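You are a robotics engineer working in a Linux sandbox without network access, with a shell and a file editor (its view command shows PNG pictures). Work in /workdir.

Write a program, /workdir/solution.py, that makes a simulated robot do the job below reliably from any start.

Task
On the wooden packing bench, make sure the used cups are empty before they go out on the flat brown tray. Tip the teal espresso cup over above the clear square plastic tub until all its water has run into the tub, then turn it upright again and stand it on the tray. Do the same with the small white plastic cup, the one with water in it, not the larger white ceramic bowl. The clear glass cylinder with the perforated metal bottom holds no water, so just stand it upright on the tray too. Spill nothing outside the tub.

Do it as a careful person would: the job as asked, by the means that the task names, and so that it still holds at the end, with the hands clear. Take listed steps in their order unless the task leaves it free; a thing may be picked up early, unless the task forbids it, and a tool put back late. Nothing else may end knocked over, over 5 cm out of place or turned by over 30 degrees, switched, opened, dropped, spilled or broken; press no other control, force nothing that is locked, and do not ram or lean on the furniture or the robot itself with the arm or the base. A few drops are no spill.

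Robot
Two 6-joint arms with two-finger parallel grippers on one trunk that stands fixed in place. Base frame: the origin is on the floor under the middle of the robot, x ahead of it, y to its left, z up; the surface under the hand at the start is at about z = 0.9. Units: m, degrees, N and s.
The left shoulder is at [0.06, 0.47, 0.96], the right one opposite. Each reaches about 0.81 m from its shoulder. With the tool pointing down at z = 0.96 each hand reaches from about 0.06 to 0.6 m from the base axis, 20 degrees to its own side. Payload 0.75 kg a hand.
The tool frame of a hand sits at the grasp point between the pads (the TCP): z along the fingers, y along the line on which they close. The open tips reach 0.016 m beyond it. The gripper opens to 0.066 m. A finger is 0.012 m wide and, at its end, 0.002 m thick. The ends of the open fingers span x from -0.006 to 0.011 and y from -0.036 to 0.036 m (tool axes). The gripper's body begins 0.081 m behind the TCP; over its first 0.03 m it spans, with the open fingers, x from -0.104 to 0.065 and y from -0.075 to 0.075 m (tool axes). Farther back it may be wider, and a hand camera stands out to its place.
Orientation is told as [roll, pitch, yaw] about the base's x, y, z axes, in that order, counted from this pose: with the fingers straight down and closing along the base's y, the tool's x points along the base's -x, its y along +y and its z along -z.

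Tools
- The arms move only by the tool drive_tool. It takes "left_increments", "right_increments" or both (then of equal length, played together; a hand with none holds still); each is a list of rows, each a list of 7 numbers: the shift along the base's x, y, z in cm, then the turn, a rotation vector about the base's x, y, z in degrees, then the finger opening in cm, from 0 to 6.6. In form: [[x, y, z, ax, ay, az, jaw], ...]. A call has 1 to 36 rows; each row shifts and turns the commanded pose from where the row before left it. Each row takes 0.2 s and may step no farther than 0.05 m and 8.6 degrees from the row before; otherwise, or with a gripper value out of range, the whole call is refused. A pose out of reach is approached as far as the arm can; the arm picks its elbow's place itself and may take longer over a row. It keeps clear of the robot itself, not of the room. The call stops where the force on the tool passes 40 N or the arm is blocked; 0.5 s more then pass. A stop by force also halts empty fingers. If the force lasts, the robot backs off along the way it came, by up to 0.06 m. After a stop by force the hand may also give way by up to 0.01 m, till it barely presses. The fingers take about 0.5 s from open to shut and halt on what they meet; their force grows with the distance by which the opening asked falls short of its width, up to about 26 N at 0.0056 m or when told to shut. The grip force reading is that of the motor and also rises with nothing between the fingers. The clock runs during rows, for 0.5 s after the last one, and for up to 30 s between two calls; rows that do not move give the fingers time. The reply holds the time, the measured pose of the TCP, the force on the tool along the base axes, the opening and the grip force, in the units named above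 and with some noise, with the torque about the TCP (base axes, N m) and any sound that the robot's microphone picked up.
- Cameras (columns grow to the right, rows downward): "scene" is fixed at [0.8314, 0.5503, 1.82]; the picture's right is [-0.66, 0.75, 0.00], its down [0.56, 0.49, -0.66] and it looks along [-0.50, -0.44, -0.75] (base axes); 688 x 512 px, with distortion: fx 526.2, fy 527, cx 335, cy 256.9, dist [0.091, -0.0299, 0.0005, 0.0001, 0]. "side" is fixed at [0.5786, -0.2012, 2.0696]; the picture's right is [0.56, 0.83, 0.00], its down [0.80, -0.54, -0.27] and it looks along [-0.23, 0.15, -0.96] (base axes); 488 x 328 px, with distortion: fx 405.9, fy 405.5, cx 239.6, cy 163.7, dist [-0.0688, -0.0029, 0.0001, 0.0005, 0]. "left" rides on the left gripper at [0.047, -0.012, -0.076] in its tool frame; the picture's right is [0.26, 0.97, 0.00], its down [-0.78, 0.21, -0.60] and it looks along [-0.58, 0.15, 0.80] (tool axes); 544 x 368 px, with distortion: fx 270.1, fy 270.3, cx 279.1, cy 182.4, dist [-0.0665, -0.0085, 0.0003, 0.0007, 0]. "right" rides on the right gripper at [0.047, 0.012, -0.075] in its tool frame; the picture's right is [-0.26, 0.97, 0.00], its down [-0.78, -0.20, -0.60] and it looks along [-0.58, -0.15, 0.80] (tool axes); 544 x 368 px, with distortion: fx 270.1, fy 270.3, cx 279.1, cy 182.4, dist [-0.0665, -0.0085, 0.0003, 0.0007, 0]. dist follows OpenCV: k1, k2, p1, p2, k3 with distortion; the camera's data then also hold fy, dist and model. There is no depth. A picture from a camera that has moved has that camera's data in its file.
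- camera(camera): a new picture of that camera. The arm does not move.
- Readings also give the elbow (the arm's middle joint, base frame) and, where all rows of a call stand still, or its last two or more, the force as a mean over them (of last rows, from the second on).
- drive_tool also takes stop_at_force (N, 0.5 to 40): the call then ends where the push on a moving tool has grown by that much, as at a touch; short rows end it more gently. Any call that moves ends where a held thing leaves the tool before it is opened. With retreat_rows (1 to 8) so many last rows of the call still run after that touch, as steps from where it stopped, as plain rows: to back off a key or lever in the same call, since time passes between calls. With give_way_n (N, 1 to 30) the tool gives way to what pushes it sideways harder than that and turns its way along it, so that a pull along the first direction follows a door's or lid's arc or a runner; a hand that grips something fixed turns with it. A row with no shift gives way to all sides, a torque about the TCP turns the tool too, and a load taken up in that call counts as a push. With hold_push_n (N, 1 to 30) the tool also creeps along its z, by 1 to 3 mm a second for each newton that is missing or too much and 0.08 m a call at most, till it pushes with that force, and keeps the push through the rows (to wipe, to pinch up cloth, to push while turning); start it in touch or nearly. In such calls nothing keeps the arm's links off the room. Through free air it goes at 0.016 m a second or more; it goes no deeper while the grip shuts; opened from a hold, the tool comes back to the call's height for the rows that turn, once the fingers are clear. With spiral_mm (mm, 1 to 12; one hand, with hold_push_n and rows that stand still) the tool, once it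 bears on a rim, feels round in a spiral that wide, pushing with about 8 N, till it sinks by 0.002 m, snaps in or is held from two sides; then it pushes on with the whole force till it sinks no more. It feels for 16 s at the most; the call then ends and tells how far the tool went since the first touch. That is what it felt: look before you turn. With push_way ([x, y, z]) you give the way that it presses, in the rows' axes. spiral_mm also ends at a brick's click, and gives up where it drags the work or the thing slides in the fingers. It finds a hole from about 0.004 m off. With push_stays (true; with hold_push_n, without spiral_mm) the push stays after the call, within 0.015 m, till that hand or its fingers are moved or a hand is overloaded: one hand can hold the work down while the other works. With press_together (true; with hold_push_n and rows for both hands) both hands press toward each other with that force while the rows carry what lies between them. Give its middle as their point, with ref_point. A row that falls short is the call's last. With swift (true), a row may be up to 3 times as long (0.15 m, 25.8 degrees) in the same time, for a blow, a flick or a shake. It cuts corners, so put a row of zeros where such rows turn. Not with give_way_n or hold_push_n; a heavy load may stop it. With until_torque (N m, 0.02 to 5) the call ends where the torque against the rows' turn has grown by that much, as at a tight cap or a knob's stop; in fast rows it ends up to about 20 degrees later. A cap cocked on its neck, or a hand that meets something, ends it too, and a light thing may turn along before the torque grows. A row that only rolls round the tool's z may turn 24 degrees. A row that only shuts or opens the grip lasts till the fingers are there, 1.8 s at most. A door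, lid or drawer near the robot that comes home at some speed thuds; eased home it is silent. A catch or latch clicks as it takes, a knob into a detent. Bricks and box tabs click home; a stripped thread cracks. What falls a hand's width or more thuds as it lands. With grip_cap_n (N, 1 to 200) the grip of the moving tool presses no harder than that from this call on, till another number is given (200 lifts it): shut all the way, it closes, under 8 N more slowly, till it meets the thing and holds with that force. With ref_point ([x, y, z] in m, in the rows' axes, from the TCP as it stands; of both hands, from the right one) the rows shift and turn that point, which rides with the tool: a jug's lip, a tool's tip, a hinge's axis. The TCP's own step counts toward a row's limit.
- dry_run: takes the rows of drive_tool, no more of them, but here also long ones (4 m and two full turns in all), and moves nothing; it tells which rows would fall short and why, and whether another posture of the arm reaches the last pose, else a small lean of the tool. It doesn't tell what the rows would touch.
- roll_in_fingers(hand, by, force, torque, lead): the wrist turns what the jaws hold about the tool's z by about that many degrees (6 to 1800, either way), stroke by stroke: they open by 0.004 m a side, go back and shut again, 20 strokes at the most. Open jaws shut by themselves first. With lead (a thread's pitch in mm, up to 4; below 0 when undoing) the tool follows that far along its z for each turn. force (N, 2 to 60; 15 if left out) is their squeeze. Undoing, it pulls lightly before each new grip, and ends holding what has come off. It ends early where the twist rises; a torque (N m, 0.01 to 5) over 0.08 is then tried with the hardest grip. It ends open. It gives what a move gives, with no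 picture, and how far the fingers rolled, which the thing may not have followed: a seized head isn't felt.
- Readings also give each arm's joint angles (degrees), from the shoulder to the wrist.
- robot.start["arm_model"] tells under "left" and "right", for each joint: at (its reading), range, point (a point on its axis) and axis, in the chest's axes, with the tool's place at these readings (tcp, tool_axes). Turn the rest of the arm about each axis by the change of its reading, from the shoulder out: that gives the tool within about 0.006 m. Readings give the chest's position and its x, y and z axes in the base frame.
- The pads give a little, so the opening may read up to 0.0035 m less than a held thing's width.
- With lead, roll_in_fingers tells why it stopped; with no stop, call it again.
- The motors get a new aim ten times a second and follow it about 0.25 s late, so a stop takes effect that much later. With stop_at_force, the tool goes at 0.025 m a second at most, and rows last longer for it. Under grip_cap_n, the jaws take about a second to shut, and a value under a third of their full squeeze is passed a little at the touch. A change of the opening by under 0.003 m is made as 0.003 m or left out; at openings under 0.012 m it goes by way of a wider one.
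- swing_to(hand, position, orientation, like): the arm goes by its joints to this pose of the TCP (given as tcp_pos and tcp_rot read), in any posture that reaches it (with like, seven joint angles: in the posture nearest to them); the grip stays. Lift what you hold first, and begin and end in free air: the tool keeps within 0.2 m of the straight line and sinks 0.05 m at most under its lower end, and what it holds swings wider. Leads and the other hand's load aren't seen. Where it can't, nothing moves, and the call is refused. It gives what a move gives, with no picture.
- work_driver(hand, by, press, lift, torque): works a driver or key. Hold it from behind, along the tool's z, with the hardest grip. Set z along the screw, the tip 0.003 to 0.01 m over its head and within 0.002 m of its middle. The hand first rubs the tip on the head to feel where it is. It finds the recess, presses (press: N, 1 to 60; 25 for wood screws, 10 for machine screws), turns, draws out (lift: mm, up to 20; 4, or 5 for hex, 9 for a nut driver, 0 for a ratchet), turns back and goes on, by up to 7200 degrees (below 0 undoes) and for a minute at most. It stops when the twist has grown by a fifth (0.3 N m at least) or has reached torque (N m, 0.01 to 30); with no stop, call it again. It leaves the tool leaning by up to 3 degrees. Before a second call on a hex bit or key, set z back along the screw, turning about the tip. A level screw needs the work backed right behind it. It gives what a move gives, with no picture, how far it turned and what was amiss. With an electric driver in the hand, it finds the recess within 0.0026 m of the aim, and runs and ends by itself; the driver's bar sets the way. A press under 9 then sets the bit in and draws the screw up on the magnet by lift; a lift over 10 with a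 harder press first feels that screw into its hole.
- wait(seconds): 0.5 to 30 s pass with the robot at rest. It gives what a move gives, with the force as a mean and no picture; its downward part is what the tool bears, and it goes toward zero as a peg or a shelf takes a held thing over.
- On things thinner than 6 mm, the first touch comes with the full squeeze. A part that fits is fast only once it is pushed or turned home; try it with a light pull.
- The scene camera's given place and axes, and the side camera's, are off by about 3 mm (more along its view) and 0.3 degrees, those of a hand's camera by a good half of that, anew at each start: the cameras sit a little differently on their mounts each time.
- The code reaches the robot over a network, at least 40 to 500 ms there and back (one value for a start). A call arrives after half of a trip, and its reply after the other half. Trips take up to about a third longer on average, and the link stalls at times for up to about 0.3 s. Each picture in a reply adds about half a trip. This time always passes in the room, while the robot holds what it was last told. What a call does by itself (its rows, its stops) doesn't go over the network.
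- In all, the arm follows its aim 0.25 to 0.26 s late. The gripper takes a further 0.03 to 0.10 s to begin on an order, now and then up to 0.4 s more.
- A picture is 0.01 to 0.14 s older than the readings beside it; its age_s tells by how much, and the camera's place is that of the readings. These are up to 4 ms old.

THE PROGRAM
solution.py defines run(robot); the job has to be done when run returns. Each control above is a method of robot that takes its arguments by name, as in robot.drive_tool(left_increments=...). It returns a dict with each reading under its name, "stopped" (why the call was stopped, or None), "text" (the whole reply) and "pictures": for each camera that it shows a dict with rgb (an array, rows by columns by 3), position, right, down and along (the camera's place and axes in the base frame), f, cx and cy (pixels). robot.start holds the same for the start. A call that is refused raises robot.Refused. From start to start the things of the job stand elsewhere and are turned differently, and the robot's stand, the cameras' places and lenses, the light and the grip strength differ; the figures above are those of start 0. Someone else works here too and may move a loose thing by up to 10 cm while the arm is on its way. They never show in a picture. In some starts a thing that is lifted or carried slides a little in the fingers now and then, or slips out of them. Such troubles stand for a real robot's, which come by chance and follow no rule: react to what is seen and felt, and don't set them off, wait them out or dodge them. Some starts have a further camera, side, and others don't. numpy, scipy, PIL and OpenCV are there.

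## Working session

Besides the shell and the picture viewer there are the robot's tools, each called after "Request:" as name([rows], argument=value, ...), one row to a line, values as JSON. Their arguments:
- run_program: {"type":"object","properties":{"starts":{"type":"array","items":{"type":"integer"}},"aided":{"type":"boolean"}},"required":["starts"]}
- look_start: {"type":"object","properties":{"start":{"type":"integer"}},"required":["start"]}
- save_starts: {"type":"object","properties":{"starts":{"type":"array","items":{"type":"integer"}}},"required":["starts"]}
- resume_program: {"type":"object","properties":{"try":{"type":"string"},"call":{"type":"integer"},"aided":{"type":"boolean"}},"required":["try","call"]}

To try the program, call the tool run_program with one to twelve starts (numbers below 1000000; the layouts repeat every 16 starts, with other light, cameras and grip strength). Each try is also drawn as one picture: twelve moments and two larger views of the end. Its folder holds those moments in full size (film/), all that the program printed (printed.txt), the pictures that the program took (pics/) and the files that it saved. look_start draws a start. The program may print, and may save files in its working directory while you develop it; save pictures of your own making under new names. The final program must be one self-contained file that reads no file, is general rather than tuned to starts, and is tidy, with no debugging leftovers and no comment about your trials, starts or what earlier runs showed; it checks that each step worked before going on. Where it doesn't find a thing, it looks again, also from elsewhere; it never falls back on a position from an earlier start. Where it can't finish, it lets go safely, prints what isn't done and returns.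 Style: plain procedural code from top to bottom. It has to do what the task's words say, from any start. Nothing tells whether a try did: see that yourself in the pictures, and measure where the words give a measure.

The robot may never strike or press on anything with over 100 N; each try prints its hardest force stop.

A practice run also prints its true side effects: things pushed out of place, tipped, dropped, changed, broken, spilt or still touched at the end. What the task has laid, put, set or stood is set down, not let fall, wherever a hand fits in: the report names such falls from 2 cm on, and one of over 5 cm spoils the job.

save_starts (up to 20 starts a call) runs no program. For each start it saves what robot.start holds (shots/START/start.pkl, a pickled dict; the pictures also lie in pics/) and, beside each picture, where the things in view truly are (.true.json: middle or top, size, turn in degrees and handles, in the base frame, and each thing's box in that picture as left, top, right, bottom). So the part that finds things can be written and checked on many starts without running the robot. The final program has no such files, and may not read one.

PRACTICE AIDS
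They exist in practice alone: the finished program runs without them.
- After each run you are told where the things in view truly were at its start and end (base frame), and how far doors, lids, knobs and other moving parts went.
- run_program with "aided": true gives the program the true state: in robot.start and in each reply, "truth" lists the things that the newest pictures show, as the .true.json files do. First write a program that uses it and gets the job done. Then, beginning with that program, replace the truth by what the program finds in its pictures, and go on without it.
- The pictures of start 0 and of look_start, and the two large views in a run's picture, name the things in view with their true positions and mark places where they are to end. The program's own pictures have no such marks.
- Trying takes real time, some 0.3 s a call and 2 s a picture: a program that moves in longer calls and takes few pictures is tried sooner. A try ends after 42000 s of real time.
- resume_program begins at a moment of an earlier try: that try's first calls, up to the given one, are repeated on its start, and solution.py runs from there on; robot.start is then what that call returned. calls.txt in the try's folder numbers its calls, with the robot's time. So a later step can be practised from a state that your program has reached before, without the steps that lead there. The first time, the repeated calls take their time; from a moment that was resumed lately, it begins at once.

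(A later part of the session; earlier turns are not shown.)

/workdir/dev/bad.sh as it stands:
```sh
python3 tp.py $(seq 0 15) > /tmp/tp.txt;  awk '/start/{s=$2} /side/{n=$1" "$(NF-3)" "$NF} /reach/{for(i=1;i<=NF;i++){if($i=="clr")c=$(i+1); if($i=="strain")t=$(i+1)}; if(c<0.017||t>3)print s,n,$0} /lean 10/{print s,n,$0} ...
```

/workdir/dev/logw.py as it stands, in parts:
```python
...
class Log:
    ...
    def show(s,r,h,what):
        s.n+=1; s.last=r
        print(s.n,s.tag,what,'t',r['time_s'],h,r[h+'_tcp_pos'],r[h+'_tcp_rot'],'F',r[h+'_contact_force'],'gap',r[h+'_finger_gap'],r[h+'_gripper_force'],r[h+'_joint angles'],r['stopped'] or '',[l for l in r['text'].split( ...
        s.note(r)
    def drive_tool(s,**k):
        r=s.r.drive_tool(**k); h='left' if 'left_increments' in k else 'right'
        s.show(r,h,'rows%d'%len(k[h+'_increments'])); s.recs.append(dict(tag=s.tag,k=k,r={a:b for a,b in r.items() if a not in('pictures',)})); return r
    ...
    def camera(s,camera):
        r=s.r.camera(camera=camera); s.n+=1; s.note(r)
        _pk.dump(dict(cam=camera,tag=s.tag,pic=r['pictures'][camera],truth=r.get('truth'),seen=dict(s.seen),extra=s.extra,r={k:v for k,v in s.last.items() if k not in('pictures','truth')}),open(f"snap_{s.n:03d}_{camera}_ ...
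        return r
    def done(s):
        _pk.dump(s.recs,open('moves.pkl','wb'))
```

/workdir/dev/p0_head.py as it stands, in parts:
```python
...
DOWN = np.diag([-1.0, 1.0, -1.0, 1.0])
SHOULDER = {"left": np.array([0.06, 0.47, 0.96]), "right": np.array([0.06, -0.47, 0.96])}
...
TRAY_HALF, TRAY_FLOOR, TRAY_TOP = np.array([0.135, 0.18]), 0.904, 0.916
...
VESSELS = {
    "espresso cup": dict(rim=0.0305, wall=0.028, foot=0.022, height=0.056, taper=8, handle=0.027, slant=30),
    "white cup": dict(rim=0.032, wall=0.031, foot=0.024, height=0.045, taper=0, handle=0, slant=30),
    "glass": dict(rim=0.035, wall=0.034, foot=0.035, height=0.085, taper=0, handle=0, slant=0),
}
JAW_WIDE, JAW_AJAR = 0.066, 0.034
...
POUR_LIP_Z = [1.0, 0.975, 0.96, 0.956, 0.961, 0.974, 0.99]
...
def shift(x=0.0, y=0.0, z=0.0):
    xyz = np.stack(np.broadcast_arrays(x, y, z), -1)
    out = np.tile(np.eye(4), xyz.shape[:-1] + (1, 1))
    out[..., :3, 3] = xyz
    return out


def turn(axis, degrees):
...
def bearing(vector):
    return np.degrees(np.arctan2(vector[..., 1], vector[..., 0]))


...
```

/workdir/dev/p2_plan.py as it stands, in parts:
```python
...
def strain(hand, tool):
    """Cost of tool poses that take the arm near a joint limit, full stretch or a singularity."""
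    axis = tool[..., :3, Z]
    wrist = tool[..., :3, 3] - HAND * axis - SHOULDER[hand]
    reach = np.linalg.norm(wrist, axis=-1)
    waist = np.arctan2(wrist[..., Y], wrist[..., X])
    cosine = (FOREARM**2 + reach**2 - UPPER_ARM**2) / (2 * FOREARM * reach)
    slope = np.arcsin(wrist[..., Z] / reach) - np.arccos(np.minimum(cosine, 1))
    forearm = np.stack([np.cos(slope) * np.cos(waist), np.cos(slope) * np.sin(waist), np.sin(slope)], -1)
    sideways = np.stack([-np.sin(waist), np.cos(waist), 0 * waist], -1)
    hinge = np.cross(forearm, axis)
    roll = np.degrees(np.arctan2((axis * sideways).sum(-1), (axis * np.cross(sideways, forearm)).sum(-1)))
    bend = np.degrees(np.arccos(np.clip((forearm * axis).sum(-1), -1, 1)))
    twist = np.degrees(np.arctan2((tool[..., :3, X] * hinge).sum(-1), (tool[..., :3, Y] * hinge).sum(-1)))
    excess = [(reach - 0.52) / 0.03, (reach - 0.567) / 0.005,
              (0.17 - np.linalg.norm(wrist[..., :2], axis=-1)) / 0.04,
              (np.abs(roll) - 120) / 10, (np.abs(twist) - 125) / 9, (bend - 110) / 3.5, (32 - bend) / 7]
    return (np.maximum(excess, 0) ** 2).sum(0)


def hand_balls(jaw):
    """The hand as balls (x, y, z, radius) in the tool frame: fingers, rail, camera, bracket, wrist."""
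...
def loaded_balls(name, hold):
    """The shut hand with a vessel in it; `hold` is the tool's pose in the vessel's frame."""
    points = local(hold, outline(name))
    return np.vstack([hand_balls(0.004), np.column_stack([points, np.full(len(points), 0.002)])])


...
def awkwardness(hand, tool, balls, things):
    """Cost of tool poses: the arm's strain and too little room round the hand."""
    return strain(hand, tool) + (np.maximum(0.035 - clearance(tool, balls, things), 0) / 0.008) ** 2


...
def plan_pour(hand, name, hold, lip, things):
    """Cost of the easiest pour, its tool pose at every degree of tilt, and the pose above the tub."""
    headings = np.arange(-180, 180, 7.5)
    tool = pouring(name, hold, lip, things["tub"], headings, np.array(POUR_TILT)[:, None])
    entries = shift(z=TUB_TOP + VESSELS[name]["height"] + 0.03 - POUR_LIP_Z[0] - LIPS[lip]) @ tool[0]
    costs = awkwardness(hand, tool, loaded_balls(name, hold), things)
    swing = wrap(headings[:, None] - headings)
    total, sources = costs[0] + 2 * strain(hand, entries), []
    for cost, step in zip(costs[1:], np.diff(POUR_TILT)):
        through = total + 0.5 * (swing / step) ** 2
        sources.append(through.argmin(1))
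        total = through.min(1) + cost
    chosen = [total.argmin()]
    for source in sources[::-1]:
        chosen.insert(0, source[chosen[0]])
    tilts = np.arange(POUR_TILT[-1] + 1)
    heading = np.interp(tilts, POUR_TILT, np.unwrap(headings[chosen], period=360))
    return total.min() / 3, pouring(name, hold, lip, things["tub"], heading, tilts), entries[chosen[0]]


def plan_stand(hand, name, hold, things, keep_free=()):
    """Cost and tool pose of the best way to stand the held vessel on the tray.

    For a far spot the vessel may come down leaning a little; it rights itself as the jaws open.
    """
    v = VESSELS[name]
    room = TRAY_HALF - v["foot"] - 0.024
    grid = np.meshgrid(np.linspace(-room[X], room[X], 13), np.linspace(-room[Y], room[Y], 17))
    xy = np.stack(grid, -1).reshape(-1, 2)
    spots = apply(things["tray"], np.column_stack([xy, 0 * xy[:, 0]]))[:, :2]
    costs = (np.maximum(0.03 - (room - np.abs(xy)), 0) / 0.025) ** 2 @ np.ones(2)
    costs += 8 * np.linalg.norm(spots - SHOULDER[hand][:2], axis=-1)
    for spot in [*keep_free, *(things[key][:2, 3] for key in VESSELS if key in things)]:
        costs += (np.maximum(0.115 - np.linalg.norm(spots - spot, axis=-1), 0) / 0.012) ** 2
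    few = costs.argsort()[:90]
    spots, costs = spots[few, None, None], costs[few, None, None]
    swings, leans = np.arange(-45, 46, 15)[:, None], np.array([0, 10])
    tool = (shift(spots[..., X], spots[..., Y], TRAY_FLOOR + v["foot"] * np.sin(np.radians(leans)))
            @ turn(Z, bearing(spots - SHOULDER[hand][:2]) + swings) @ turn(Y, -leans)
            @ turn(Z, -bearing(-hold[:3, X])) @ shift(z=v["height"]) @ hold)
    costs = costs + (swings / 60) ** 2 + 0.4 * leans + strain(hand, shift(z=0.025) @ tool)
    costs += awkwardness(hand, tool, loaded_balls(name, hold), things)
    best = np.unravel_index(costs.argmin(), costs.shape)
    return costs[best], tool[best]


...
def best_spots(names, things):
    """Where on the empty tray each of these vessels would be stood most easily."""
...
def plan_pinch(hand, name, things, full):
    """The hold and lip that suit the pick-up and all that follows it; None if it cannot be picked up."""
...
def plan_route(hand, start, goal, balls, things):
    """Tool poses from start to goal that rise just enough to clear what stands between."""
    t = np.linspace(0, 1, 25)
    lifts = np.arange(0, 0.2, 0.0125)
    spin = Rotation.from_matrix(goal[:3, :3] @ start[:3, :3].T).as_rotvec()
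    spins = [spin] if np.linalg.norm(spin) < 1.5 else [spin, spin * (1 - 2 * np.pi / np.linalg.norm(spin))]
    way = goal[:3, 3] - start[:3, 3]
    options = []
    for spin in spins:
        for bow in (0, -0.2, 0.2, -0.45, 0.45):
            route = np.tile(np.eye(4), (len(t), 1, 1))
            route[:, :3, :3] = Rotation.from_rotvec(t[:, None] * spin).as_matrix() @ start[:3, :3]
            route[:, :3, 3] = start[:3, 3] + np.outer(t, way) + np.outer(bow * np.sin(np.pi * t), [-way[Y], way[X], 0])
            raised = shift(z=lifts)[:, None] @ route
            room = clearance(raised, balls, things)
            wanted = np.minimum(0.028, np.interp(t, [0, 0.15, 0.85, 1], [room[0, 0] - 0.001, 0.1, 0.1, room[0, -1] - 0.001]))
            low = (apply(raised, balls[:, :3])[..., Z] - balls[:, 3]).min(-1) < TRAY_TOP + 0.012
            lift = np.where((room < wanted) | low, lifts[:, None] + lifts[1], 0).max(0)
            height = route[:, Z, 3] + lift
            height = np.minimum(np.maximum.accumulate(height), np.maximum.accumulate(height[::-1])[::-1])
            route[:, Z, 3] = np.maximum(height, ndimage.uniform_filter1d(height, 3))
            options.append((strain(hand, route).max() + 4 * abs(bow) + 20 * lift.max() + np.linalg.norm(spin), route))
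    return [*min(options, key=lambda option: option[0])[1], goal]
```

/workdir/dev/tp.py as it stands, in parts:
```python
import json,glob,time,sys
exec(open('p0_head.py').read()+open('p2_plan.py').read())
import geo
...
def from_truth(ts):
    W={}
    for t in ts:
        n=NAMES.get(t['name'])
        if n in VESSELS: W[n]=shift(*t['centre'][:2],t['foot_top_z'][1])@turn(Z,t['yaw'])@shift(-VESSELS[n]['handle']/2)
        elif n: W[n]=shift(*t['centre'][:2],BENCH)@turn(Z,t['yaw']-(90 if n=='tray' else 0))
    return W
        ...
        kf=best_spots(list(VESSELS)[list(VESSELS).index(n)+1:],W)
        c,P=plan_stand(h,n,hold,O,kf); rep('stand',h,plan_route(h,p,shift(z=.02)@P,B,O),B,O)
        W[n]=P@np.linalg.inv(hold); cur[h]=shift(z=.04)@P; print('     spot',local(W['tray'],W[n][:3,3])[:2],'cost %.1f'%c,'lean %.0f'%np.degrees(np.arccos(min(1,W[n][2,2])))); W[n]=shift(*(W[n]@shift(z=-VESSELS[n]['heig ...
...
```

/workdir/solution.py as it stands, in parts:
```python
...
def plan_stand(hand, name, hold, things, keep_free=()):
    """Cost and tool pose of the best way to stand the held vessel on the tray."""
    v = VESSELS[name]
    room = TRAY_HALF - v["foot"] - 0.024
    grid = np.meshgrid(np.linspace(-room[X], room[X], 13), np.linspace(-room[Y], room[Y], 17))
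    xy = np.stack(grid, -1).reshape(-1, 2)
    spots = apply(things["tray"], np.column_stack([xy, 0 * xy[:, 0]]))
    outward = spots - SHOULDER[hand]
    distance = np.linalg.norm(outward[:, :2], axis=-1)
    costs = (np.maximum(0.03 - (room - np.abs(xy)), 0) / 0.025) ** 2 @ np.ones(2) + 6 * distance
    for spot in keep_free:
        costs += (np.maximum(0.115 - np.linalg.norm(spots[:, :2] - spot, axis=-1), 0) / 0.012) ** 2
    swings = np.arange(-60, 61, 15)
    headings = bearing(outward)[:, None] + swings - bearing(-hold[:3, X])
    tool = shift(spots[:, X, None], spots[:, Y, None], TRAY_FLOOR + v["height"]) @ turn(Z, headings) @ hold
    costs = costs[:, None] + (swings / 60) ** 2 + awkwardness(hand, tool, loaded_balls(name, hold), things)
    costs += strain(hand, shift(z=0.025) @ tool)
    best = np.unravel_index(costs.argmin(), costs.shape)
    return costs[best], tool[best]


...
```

```bash
cd /workdir/dev; python3 - <<'E'
s=open('p2_plan.py').read()
s=s.replace('''    """Cost and tool pose of the best way to stand the held vessel on the tray.

    For a far spot the vessel may come down leaning a little; it rights itself as the jaws open.
    """''','''    """Cost and tool pose of the best way to stand the held vessel on the tray."""''')
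a=s.index("    spots, costs = spots[few"); b=s.index("    costs += awkwardness(hand, tool, loaded_balls(name, hold), things)\n    best")
s=s[:a]+'''    spots, swings = spots[few, None], np.arange(-45, 46, 15)
    headings = bearing(spots - SHOULDER[hand][:2]) + swings - bearing(-hold[:3, X])
    tool = shift(spots[..., X], spots[..., Y], TRAY_FLOOR + v["height"]) @ turn(Z, headings) @ hold
    costs = costs[few, None] + (swings / 60) ** 2 + strain(hand, shift(z=0.025) @ tool)
'''+s[b:]
s=s.replace("(reach - 0.567) / 0.005","(reach - 0.57) / 0.005")
s=s.replace("np.minimum(0.028, np.interp","np.minimum(0.038, np.interp")
s=s.replace('''["height"] + 0.03 - POUR_LIP_Z[0]''','''["height"] + 0.035 - POUR_LIP_Z[0]''')
open('p2_plan.py','w').write(s)
s=open('tp.py').read()
s=s.replace("c,P=plan_stand(h,n,hold,O,kf);","c,P=plan_stand(h,n,hold,O,kf); c0,P0=plan_stand(h,n,hold,O); print('     costs',c,c0)\n        if c>20: P=P0\n       ")
open('tp.py','w').write(s)
E
cat > p3_move.py <<'E'
# ---------------------------------------------------------------- moving

def tool_pose(job, hand):
    pose = shift(*job["reading"][hand + "_tcp_pos"])
    pose[:3, :3] = Rotation.from_euler("xyz", job["reading"][hand + "_tcp_rot"], degrees=True).as_matrix()
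    return pose @ DOWN


def drive(job, hand, steps):
    """Play rows of (shift in m, rotation vector in degrees); True if they all ran."""
    rows = [[*(100 * step[:3]), *step[3:], 100 * job["jaw"][hand]] for step in steps]
    for first in range(0, len(rows), 36):
        part = [[float(value) for value in row] for row in rows[first:first + 36]]
        job["reading"] = job["robot"].drive_tool(**{hand + "_increments": part})
        if job["reading"]["stopped"] or "out of reach" in job["reading"]["text"]:
            job["aim"][hand] = tool_pose(job, hand)
            return False
    return True


def follow(job, hand, route, speed, spin):
    """Lead the commanded pose smoothly through `route`, at most `speed` m/s and `spin` degrees/s."""
    route = np.array([job["aim"][hand], *route])
    places, turns = route[:, :3, 3], Rotation.from_matrix(route[:, :3, :3])
    seconds = np.maximum(np.linalg.norm(np.diff(places, axis=0), axis=1) / speed,
                         np.degrees((turns[1:] * turns[:-1].inv()).magnitude()) / spin)
    clock = np.concatenate([[0], np.cumsum(seconds + 1e-6)])
    ticks = np.linspace(0, clock[-1], int(np.ceil(clock[-1] / 0.2)) + 1)
    ease = 3 if len(ticks) > 3 else 1
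    ticks = np.pad(ticks, ease // 2, mode="edge")
    places = np.stack([np.interp(ticks, clock, axis) for axis in places.T], 1)
    places = ndimage.uniform_filter1d(places, ease, axis=0, mode="nearest")
    frames = ndimage.uniform_filter1d(Slerp(clock, turns)(ticks).as_matrix(), ease, axis=0, mode="nearest")
    turns = Rotation.from_matrix(frames)
    job["aim"][hand] = route[-1]
    return drive(job, hand, np.hstack([np.diff(places, axis=0), (turns[1:] * turns[:-1].inv()).as_rotvec(degrees=True)]))


def lag(job, hand):
    """The shift from where the soft arm has come to rest to where it is told to be."""
    return shift(*(job["aim"][hand] - tool_pose(job, hand))[:3, 3])


def set_jaw(job, hand, opening):
    job["jaw"][hand] = opening
    return drive(job, hand, np.zeros((1, 6)))


E
python3 - <<'E'
s=open('/workdir/dev/logw.py').read()
s=s.replace("[l for l in r['text'].split('\\n') if l and not l.startswith(('left','right','time','chest','truth'))]","[l for l in r['text'].split('\\n') if l and not l.startswith(('left_','right_','time','chest','truth','stops so far')) and 'joints allow' not in l]")
open('/workdir/dev/logw.py','w').write(s)
E
cat > d1.py <<'E'
def run(robot):
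    L=Log(robot)
    try: body(L)
    finally: L.done()
def body(L):
    job=dict(robot=L,reading=L.start,jaw=dict(left=JAW_WIDE,right=JAW_WIDE))
    home={h:tool_pose(job,h) for h in SHOULDER}; job['aim']=dict(home)
    fixed=[c for c in('scene','side') if c in L.start['pictures']]
    print('cams',fixed)
    W=lambda: from_truth(L.seen.values())
    def snap(tag,*cams):
        L.tag=tag
        for c in cams: L.camera(camera=c)
    def go(h,goal,B,w,v=.2):
        return follow(job,h,plan_route(h,job['aim'][h],goal,B,w),v,40)
    def look(h,n,full,tag):
        for k in range(3):
            w=W(); hold,lip=plan_pinch(h,n,w,full); G=w[n]@hold; L.extra=dict(hold=hold,name=n)
            job['jaw'][h]=JAW_WIDE
            L.tag=tag+'go'; go(h,G@shift(0.005,0,-.08),hand_balls(JAW_WIDE),w); snap(tag+'far',h,'scene')
            if np.linalg.norm(W()[n][:2,3]-w[n][:2,3])>.005: continue
            job['jaw'][h]=JAW_AJAR
            follow(job,h,[G@shift(z=-.04)],.06,20); snap(tag+'near',h)
            if np.linalg.norm(W()[n][:2,3]-w[n][:2,3])<.005: break
            snap(tag+'moved',*fixed)
        return hold,lip
    h='right'
    holds={}
    for n in('espresso cup','white cup'):
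        holds[n]=look(h,n,True,n[:3]); follow(job,h,[shift(z=.04)@job['aim'][h]],.1,20)
    n='espresso cup'; hold,lip=holds[n]; w=W(); O={k:v for k,v in w.items() if k!=n}; B=loaded_balls(n,hold)
    c,path,E=plan_pour(h,n,hold,lip,w); job['jaw'][h]=0
    L.tag='carry'; go(h,E,B,w,.15); snap('entry',h,*fixed)
    w=W(); c,path,E=plan_pour(h,n,hold,lip,w)
    follow(job,h,[E,*(shift(z=.012)@path[:45])],.07,30); snap('dry',h); print('   err',(tool_pose(job,h)-path[44])[:3,3]*1000)
    follow(job,h,lag(job,h)@path[46:77],.05,20); print('   err',(tool_pose(job,h)-path[76])[:3,3]*1000)
    follow(job,h,lag(job,h)@path[78:],.05,20); print('   err',(tool_pose(job,h)-path[108])[:3,3]*1000); snap('end',h)
    follow(job,h,[*(shift(z=.025)@path[100::-4]),E],.1,35)
    c,P=plan_stand(h,n,hold,O,best_spots(['white cup','glass'],w))
    if c>20: c,P=plan_stand(h,n,hold,O)
    L.tag='tray'; go(h,shift(z=.02)@P,B,w,.15); snap('above',h,*fixed); print('target',P[:3,3]+[0,0,.02])
    job['jaw'][h]=JAW_WIDE
    go(h,home[h],hand_balls(JAW_WIDE),W())
    h='left'; n='glass'
    look(h,n,False,'gl0'); follow(job,h,[shift(z=.04)@job['aim'][h]],.1,20)
    VESSELS[n]['slant']=30
    hold,_=look(h,n,False,'gl30'); G=W()[n]@hold
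    follow(job,h,[G],.04,20); snap('at',h)
    set_jaw(job,h,0); snap('shut','scene')
    w=W(); O={k:v for k,v in w.items() if k!=n}; B=loaded_balls(n,hold)
    tub=shift(w['tray'][0,3]+.02,min(w['tray'][1,3]+.15,.2),.9)
    c,path,E=plan_pour(h,n,hold,120,{'tub':tub}); path=shift(z=.05)@path
    L.tag='gcarry'
    if not go(h,path[0],B,O,.15): snap('lost',h,*fixed); return
    snap('g0','scene')
    for a,b in((0,44),(44,76),(76,108),(108,0)):
        ok=follow(job,h,path[np.linspace(a,b,10).astype(int)],.08,30); snap('g%d'%b,'scene')
        if not ok and job['reading'][h+'_finger_gap']<.0005: snap('lost',h,*fixed); return
    c,P=plan_stand(h,n,hold,{k:v for k,v in W().items() if k!=n})
    L.tag='gtray'; go(h,shift(z=.02)@P,B,O,.15); snap('gabove',h,'scene')
    follow(job,h,[P],.03,15); snap('gdown','scene')
    set_jaw(job,h,JAW_AJAR); follow(job,h,[shift(z=.05)@job['aim'][h]],.08,20)
    go(h,home[h],hand_balls(JAW_WIDE),W()); snap('final',*fixed)
E
sh bad.sh; grep costs /tmp/tp.txt | awk '$2>9' ; cat p0_head.py p2_plan.py p3_move.py logw.py d1.py > ../solution.py
```

```text
0 espresso 1.0 90     pour   reach 0.534 roll  -30.. 105 bend  39.. 82 twist   55.. 111 clr 0.014 strain 0.2 [ 0.419 -0.127  1.031] zmax 1.031
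0 white 1.0 120     go     reach 0.572 roll   -6..   9 bend  44.. 67 twist  -19..  28 clr 0.027 strain 3.1 [ 0.378 -0.394  1.011] zmax 1.061
1 espresso 1.0 120     pour   reach 0.574 roll  -89..  17 bend  52.. 87 twist  -88.. -19 clr 0.020 strain 3.9 [ 0.535 -0.231  1.033] zmax 1.033
3 espresso -1.0 120     stand  reach 0.573 roll  -18.. -13 bend  60.. 74 twist   11..  21 clr 0.039 strain 3.5 [ 0.507 -0.025  0.977] zmax 1.098
3 white -1.0 120     go     reach 0.578 roll  -13..  -1 bend  46.. 67 twist    2..  13 clr 0.030 strain 6.5 [ 0.535 -0.425  1.011] zmax 1.057
4 espresso 1.0 120     pour   reach 0.574 roll  -27..  86 bend  60..103 twist   78.. 132 clr 0.017 strain 4.1 [ 0.51  -0.287  1.033] zmax 1.033
7 espresso -1.0 90     pour   reach 0.545 roll -107..  28 bend  37.. 83 twist -113.. -55 clr 0.014 strain 0.7 [ 0.422 -0.111  1.031] zmax 1.031
7 white -1.0 120     go     reach 0.573 roll    3..   6 bend  45.. 62 twist  -28..  -9 clr 0.032 strain 3.5 [ 0.436 -0.229  1.011] zmax 1.059
7 white -1.0 120     pour   reach 0.578 roll   -9..  84 bend  52.. 81 twist   18..  79 clr 0.022 strain 6.5 [ 0.473 -0.073  1.036] zmax 1.036
7 white -1.0 120     stand  reach 0.636 roll   -8..   7 bend  66.. 88 twist  -14..  16 clr 0.007 strain 189.9 [0.43  0.115 0.966] zmax 1.087
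11 espresso 1.0 120     pour   reach 0.575 roll  -29.. 107 bend  47..103 twist   83.. 131 clr 0.018 strain 4.3 [ 0.403 -0.115  1.033] zmax 1.033
11 white 1.0 120     go     reach 0.574 roll  -15..  11 bend  43.. 70 twist  -22..  47 clr 0.020 strain 3.9 [ 0.391 -0.301  1.011] zmax 1.061
15 espresso -1.0 120     stand  reach 0.573 roll  -16..   6 bend  56.. 70 twist  -29..  16 clr 0.043 strain 3.5 [0.4   0.069 0.977] zmax 1.098
15 white 1.0 120     go     reach 0.577 roll  -11..   9 bend  43.. 63 twist  -28..  14 clr 0.026 strain 5.3 [ 0.441 -0.323  1.011] zmax 1.011
     costs 15.782761635243434 5.058176514653166
     costs 10.496544765903835 4.548518623014032
     costs 132.52116281573808 10.04293408994944
     costs 167.99488660228963 249.95603465201845
     costs 16.208947498364772 5.361000672133856
     costs 12.445570190500495 6.162460791772927
```

```bash
cd /workdir && ls -la . dev runs && cat dev/p0_head.py dev/p2_plan.py
```

```text
.:
total 52
drwxr-xr-x  7 agent agent  4096 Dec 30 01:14 .
drwxr-xr-x 22 root  root   4096 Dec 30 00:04 ..
drwxr-xr-x  2 agent agent  4096 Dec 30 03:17 dev
drwxr-xr-x  2 agent agent  4096 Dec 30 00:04 pics
drwxr-xr-x  7 agent agent  4096 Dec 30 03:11 runs
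drwxr-xr-x 38 agent agent  4096 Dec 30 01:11 shots
-rw-r--r--  1 agent agent 21416 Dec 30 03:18 solution.py
drwxr-xr-x  3 agent agent  4096 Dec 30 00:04 start0

dev:
total 22780
drwxr-xr-x 2 agent agent    4096 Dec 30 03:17 .
drwxr-xr-x 7 agent agent    4096 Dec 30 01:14 ..
-rw-r--r-- 1 agent agent     234 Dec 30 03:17 bad.sh
-rw-r--r-- 1 agent agent    2279 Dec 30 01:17 base.py
-rw-r--r-- 1 agent agent 1804295 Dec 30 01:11 c.png
-rw-r--r-- 1 agent agent 1547183 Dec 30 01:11 c1.png
-rw-r--r-- 1 agent agent 1447636 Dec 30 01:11 c2.png
-rw-r--r-- 1 agent agent 1594093 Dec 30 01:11 c3.png
-rw-r--r-- 1 agent agent 1804295 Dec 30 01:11 c4.png
-rw-r--r-- 1 agent agent     815 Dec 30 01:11 crops.py
-rw-r--r-- 1 agent agent    3411 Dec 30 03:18 d1.py
-rw-r--r-- 1 agent agent    1170 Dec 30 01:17 e1.py
-rw-r--r-- 1 agent agent    2650 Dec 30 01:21 e2.py
-rw-r--r-- 1 agent agent    2625 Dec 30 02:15 e3.py
-rw-r--r-- 1 agent agent    3437 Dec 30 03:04 geo.py
-rw-r--r-- 1 agent agent     487 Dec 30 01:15 hc.py
-rw-r--r-- 1 agent agent     806 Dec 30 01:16 lib0.py
-rw-r--r-- 1 agent agent    2365 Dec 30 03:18 logw.py
-rw-r--r-- 1 agent agent 6077796 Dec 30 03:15 m1.png
-rw-r--r-- 1 agent agent 4654764 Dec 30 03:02 m2.png
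-rw-r--r-- 1 agent agent 4251654 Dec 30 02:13 m3.png
-rw-r--r-- 1 agent agent     612 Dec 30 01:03 mont.py
-rw-r--r-- 1 agent agent    1053 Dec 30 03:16 mv.py
-rw-r--r-- 1 agent agent    2990 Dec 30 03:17 p0_head.py
-rw-r--r-- 1 agent agent   10366 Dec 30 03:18 p2_plan.py
-rw-r--r-- 1 agent agent    2284 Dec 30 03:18 p3_move.py
-rw-r--r-- 1 agent agent     703 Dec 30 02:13 sn.py
-rw-r--r-- 1 agent agent     915 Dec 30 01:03 summ.py
-rw-r--r-- 1 agent agent     360 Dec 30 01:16 t1.py
-rw-r--r-- 1 agent agent     834 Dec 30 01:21 t2.py
-rw-r--r-- 1 agent agent     323 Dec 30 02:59 t3.py
-rw-r--r-- 1 agent agent     552 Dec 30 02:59 t4.py
-rw-r--r-- 1 agent agent    1065 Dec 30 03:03 t5.py
-rw-r--r-- 1 agent agent    1382 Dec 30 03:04 t6.py
-rw-r--r-- 1 agent agent    1125 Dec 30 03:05 t7.py
-rw-r--r-- 1 agent agent    1137 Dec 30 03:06 t8.py
-rw-r--r-- 1 agent agent    2496 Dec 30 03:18 tp.py

runs:
total 28
drwxr-xr-x 7 agent agent 4096 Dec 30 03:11 .
drwxr-xr-x 7 agent agent 4096 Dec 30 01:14 ..
drwxr-xr-x 4 agent agent 4096 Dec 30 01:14 003_start0
drwxr-xr-x 4 agent agent 4096 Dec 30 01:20 004_start2
drwxr-xr-x 4 agent agent 4096 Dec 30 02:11 005_start2
drwxr-xr-x 4 agent agent 4096 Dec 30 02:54 006_start2
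drwxr-xr-x 4 agent agent 4096 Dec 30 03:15 007_start7
"""Empty two cups into a tub, then stand them and a glass cylinder on a tray.

Poses are 4x4 matrices in the base frame (metres); angles are in degrees. A vessel's
pose sits at the middle of its rim with z along its axis; while it stands, x points
along its handle. The cups are too wide for the jaws, so every vessel is pinched by
its wall.
"""
import cv2
import numpy as np
from scipy import ndimage, optimize
from scipy.spatial.transform import Rotation, Slerp

X, Y, Z = 0, 1, 2
DOWN = np.diag([-1.0, 1.0, -1.0, 1.0])
SHOULDER = {"left": np.array([0.06, 0.47, 0.96]), "right": np.array([0.06, -0.47, 0.96])}
UPPER_ARM, FOREARM, HAND = 0.3058, 0.3, 0.1997

BENCH = 0.9
TUB_TOP, TUB_HALF, TUB_FOOT_HALF, TUB_CORNER = 0.995, 0.0725, 0.055, 0.025
TRAY_HALF, TRAY_FLOOR, TRAY_TOP = np.array([0.135, 0.18]), 0.904, 0.916
# Radii, height, the wall's taper, the handle's length and the slant of the pinching hand.
VESSELS = {
    "espresso cup": dict(rim=0.0305, wall=0.028, foot=0.022, height=0.056, taper=8, handle=0.027, slant=30),
    "white cup": dict(rim=0.032, wall=0.031, foot=0.024, height=0.045, taper=0, handle=0, slant=30),
    "glass": dict(rim=0.035, wall=0.034, foot=0.035, height=0.085, taper=0, handle=0, slant=0),
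}

JAW_WIDE, JAW_AJAR = 0.066, 0.034
# The lip stays as deep in the tub as the hand allows, so that the water does not splash out.
POUR_TILT = [0, 30, 50, 62, 75, 90, 108]
POUR_LIP_Z = [1.0, 0.975, 0.96, 0.956, 0.961, 0.974, 0.99]
# Angles round the rim from the fingers to the lip, and how much higher each must be poured.
LIPS = {120: 0.0, 90: 0.011}
TOO_COSTLY = 40


# ---------------------------------------------------------------- geometry

def shift(x=0.0, y=0.0, z=0.0):
    xyz = np.stack(np.broadcast_arrays(x, y, z), -1)
    out = np.tile(np.eye(4), xyz.shape[:-1] + (1, 1))
    out[..., :3, 3] = xyz
    return out


def turn(axis, degrees):
    angle = np.radians(degrees)
    out = np.tile(np.eye(4), np.shape(angle) + (1, 1))
    i, j = (axis + 1) % 3, (axis + 2) % 3
    out[..., i, i] = out[..., j, j] = np.cos(angle)
    out[..., j, i], out[..., i, j] = np.sin(angle), -np.sin(angle)
    return out


def apply(pose, points):
    """Points (n, 3) given in the frames `pose` (..., 4, 4), as (..., n, 3) outside of them."""
    return points @ np.swapaxes(pose[..., :3, :3], -1, -2) + pose[..., None, :3, 3]


def local(pose, points):
    return (points - pose[:3, 3]) @ pose[:3, :3]


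def circle(radius, z=0.0, count=24):
    angle = np.arange(count) * 2 * np.pi / count
    return np.stack([radius * np.cos(angle), radius * np.sin(angle), np.full(count, z)], -1)


def wrap(degrees):
    return (degrees + 180) % 360 - 180


def bearing(vector):
    return np.degrees(np.arctan2(vector[..., 1], vector[..., 0]))


def box_distance(xy, half, corner):
    """Signed distance from the outline of a rounded rectangle."""
    q = np.abs(xy) - half + corner
    return np.linalg.norm(np.maximum(q, 0), axis=-1) + np.minimum(q.max(-1), 0) - corner


# ---------------------------------------------------------------- planning

def strain(hand, tool):
    """Cost of tool poses that take the arm near a joint limit, full stretch or a singularity."""
    axis = tool[..., :3, Z]
    wrist = tool[..., :3, 3] - HAND * axis - SHOULDER[hand]
    reach = np.linalg.norm(wrist, axis=-1)
    waist = np.arctan2(wrist[..., Y], wrist[..., X])
    cosine = (FOREARM**2 + reach**2 - UPPER_ARM**2) / (2 * FOREARM * reach)
    slope = np.arcsin(wrist[..., Z] / reach) - np.arccos(np.minimum(cosine, 1))
    forearm = np.stack([np.cos(slope) * np.cos(waist), np.cos(slope) * np.sin(waist), np.sin(slope)], -1)
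    sideways = np.stack([-np.sin(waist), np.cos(waist), 0 * waist], -1)
    hinge = np.cross(forearm, axis)
    roll = np.degrees(np.arctan2((axis * sideways).sum(-1), (axis * np.cross(sideways, forearm)).sum(-1)))
    bend = np.degrees(np.arccos(np.clip((forearm * axis).sum(-1), -1, 1)))
    twist = np.degrees(np.arctan2((tool[..., :3, X] * hinge).sum(-1), (tool[..., :3, Y] * hinge).sum(-1)))
    excess = [(reach - 0.52) / 0.03, (reach - 0.57) / 0.005,
              (0.17 - np.linalg.norm(wrist[..., :2], axis=-1)) / 0.04,
              (np.abs(roll) - 120) / 10, (np.abs(twist) - 125) / 9, (bend - 110) / 3.5, (32 - bend) / 7]
    return (np.maximum(excess, 0) ** 2).sum(0)


def hand_balls(jaw):
    """The hand as balls (x, y, z, radius) in the tool frame: fingers, rail, camera, bracket, wrist."""
    balls = [(0, side * jaw / 2, 0.016 - back, 0.003 + 0.4 * back)
             for side in (-1, 1) for back in (0.005, 0.018, 0.032, 0.048, 0.066)]
    balls += [(x, y, -0.095, 0.02) for x in (-0.01, 0.01) for y in (-0.06, -0.03, 0, 0.03, 0.06)]
    balls += [(0.048, 0, -0.087, 0.026), (-0.05, 0, -0.118, 0.028), (-0.092, 0, -0.118, 0.028)]
    balls += [(0, 0, z, 0.04) for z in (-0.135, -0.17, -0.205)]
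    return np.array(balls)


def outline(name):
    """Points on a vessel's rim, foot and handle, in its own frame."""
    v = VESSELS[name]
    handle = [(v["rim"] + v["handle"], 0, -0.008), (v["foot"] + v["handle"], 0, -0.8 * v["height"])]
    return np.vstack([circle(v["rim"], 0, 8), circle(v["foot"], -v["height"], 8), handle])


def loaded_balls(name, hold):
    """The shut hand with a vessel in it; `hold` is the tool's pose in the vessel's frame."""
    points = local(hold, outline(name))
    return np.vstack([hand_balls(0.004), np.column_stack([points, np.full(len(points), 0.002)])])


def clearance(tool, balls, things):
    """Least distance between the balls, riding on each tool pose, and the things."""
    points = apply(tool, balls[:, :3])
    height = points[..., Z]
    nearest = np.full(height.shape, 1.0)
    for name, pose in things.items():
        xy = local(pose, points)[..., :2]
        if name == "tub":
            half = np.interp(height, [BENCH, TUB_TOP], [TUB_FOOT_HALF, TUB_HALF])
            across, top = box_distance(xy, half[..., None], TUB_CORNER), TUB_TOP
        elif name in VESSELS:
            middle = VESSELS[name]["handle"] / 2
            across = np.maximum(np.linalg.norm(xy - [middle, 0], axis=-1) - VESSELS[name]["rim"] - middle, 0)
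            top = pose[Z, 3]
        else:
            continue
        nearest = np.minimum(nearest, np.hypot(across, np.maximum(height - top, 0)))
    return (nearest - balls[:, 3]).min(-1)


def awkwardness(hand, tool, balls, things):
    """Cost of tool poses: the arm's strain and too little room round the hand."""
    return strain(hand, tool) + (np.maximum(0.035 - clearance(tool, balls, things), 0) / 0.008) ** 2


def pinch(name, side, azimuth):
    """The tool's pose in a vessel's frame when it pinches the wall at `azimuth`.

    With side 1 the vessel is on the hand's left, with -1 on its right.
    """
    v = VESSELS[name]
    return (turn(Z, azimuth) @ shift(v["wall"], 0, -0.003) @ turn(Y, v["taper"])
            @ turn(Z, 90 * side) @ turn(Y, -v["slant"]) @ DOWN)


def pouring(name, hold, lip, tub, heading, tilt):
    """Tool poses that tip the held cup by `tilt` toward `heading`, in the middle of the tub."""
    side = np.sign(local(hold, np.zeros(3))[Y])
    cup = turn(Y, tilt) @ shift(-VESSELS[name]["rim"]) @ turn(Z, -bearing(hold[:3, 3]) - side * lip)
    points = apply(cup, outline(name))
    middle = (points.min(-2) + points.max(-2)) / 2
    lip_z = np.interp(tilt, POUR_TILT, POUR_LIP_Z) + LIPS[lip]
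    return shift(*tub[:2, 3]) @ turn(Z, heading) @ shift(-middle[..., X], -middle[..., Y], lip_z) @ cup @ hold


def plan_pour(hand, name, hold, lip, things):
    """Cost of the easiest pour, its tool pose at every degree of tilt, and the pose above the tub."""
    headings = np.arange(-180, 180, 7.5)
    tool = pouring(name, hold, lip, things["tub"], headings, np.array(POUR_TILT)[:, None])
    entries = shift(z=TUB_TOP + VESSELS[name]["height"] + 0.035 - POUR_LIP_Z[0] - LIPS[lip]) @ tool[0]
    costs = awkwardness(hand, tool, loaded_balls(name, hold), things)
    swing = wrap(headings[:, None] - headings)
    total, sources = costs[0] + 2 * strain(hand, entries), []
    for cost, step in zip(costs[1:], np.diff(POUR_TILT)):
        through = total + 0.5 * (swing / step) ** 2
        sources.append(through.argmin(1))
        total = through.min(1) + cost
    chosen = [total.argmin()]
    for source in sources[::-1]:
        chosen.insert(0, source[chosen[0]])
    tilts = np.arange(POUR_TILT[-1] + 1)
    heading = np.interp(tilts, POUR_TILT, np.unwrap(headings[chosen], period=360))
    return total.min() / 3, pouring(name, hold, lip, things["tub"], heading, tilts), entries[chosen[0]]


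def plan_stand(hand, name, hold, things, keep_free=()):
    """Cost and tool pose of the best way to stand the held vessel on the tray."""
    v = VESSELS[name]
    room = TRAY_HALF - v["foot"] - 0.024
    grid = np.meshgrid(np.linspace(-room[X], room[X], 13), np.linspace(-room[Y], room[Y], 17))
    xy = np.stack(grid, -1).reshape(-1, 2)
    spots = apply(things["tray"], np.column_stack([xy, 0 * xy[:, 0]]))[:, :2]
    costs = (np.maximum(0.03 - (room - np.abs(xy)), 0) / 0.025) ** 2 @ np.ones(2)
    costs += 8 * np.linalg.norm(spots - SHOULDER[hand][:2], axis=-1)
    for spot in [*keep_free, *(things[key][:2, 3] for key in VESSELS if key in things)]:
        costs += (np.maximum(0.115 - np.linalg.norm(spots - spot, axis=-1), 0) / 0.012) ** 2
    few = costs.argsort()[:90]
    spots, swings = spots[few, None], np.arange(-45, 46, 15)
    headings = bearing(spots - SHOULDER[hand][:2]) + swings - bearing(-hold[:3, X])
    tool = shift(spots[..., X], spots[..., Y], TRAY_FLOOR + v["height"]) @ turn(Z, headings) @ hold
    costs = costs[few, None] + (swings / 60) ** 2 + strain(hand, shift(z=0.025) @ tool)
    costs += awkwardness(hand, tool, loaded_balls(name, hold), things)
    best = np.unravel_index(costs.argmin(), costs.shape)
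    return costs[best], tool[best]


def hand_for(pose):
    return min(SHOULDER, key=lambda hand: np.linalg.norm(pose[:3, 3] - SHOULDER[hand]))


def best_spots(names, things):
    """Where on the empty tray each of these vessels would be stood most easily."""
    fixed = {key: things[key] for key in ("tub", "tray")}
    spots = []
    for name in names:
        hold = pinch(name, 1, 0)
        tool = plan_stand(hand_for(things[name]), name, hold, fixed)[1]
        spots.append((tool @ np.linalg.inv(hold))[:2, 3])
    return spots


def plan_pinch(hand, name, things, full):
    """The hold and lip that suit the pick-up and all that follows it; None if it cannot be picked up."""
    others = {key: pose for key, pose in things.items() if key != name}
    azimuths = np.arange(-180, 180, 7.5)
    on_handle = lambda azimuth: (np.maximum(75 - np.abs(wrap(azimuth)), 0) / 10) ** 2 * bool(VESSELS[name]["handle"])
    options = []
    for side in (1, -1):
        holds = pinch(name, side, azimuths)
        tool = things[name] @ holds
        costs = np.max([awkwardness(hand, tool @ shift(z=-back), hand_balls(JAW_AJAR), others)
                        for back in (0, 0.04, 0.08)], 0) + strain(hand, shift(z=0.08) @ tool) + on_handle(azimuths)
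        costs += (wrap(bearing(-tool[:, :3, X]) - bearing(things[name][:3, 3] - SHOULDER[hand])) / 60) ** 2
        standing = plan_stand(hand, name, holds[costs.argmin()], others)[0]
        for lip in LIPS if full else (None,):
            picking = costs + (on_handle(azimuths + side * lip) if full else 0)
            hold = holds[picking.argmin()]
            later = standing + (plan_pour(hand, name, hold, lip, others)[0] + 200 * LIPS[lip] if full else 0)
            if picking.min() < TOO_COSTLY:
                options.append((picking.min() + later, hold, lip))
    return min(options, key=lambda option: option[0])[1:] if options else None


def plan_route(hand, start, goal, balls, things):
    """Tool poses from start to goal that rise just enough to clear what stands between."""
    t = np.linspace(0, 1, 25)
    lifts = np.arange(0, 0.2, 0.0125)
    spin = Rotation.from_matrix(goal[:3, :3] @ start[:3, :3].T).as_rotvec()
    spins = [spin] if np.linalg.norm(spin) < 1.5 else [spin, spin * (1 - 2 * np.pi / np.linalg.norm(spin))]
    way = goal[:3, 3] - start[:3, 3]
    options = []
    for spin in spins:
        for bow in (0, -0.2, 0.2, -0.45, 0.45):
            route = np.tile(np.eye(4), (len(t), 1, 1))
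            route[:, :3, :3] = Rotation.from_rotvec(t[:, None] * spin).as_matrix() @ start[:3, :3]
            route[:, :3, 3] = start[:3, 3] + np.outer(t, way) + np.outer(bow * np.sin(np.pi * t), [-way[Y], way[X], 0])
            raised = shift(z=lifts)[:, None] @ route
            room = clearance(raised, balls, things)
            wanted = np.minimum(0.038, np.interp(t, [0, 0.15, 0.85, 1], [room[0, 0] - 0.001, 0.1, 0.1, room[0, -1] - 0.001]))
            low = (apply(raised, balls[:, :3])[..., Z] - balls[:, 3]).min(-1) < TRAY_TOP + 0.012
            lift = np.where((room < wanted) | low, lifts[:, None] + lifts[1], 0).max(0)
            height = route[:, Z, 3] + lift
            height = np.minimum(np.maximum.accumulate(height), np.maximum.accumulate(height[::-1])[::-1])
            route[:, Z, 3] = np.maximum(height, ndimage.uniform_filter1d(height, 3))
            options.append((strain(hand, route).max() + 4 * abs(bow) + 20 * lift.max() + np.linalg.norm(spin), route))
    return [*min(options, key=lambda option: option[0])[1], goal]
```

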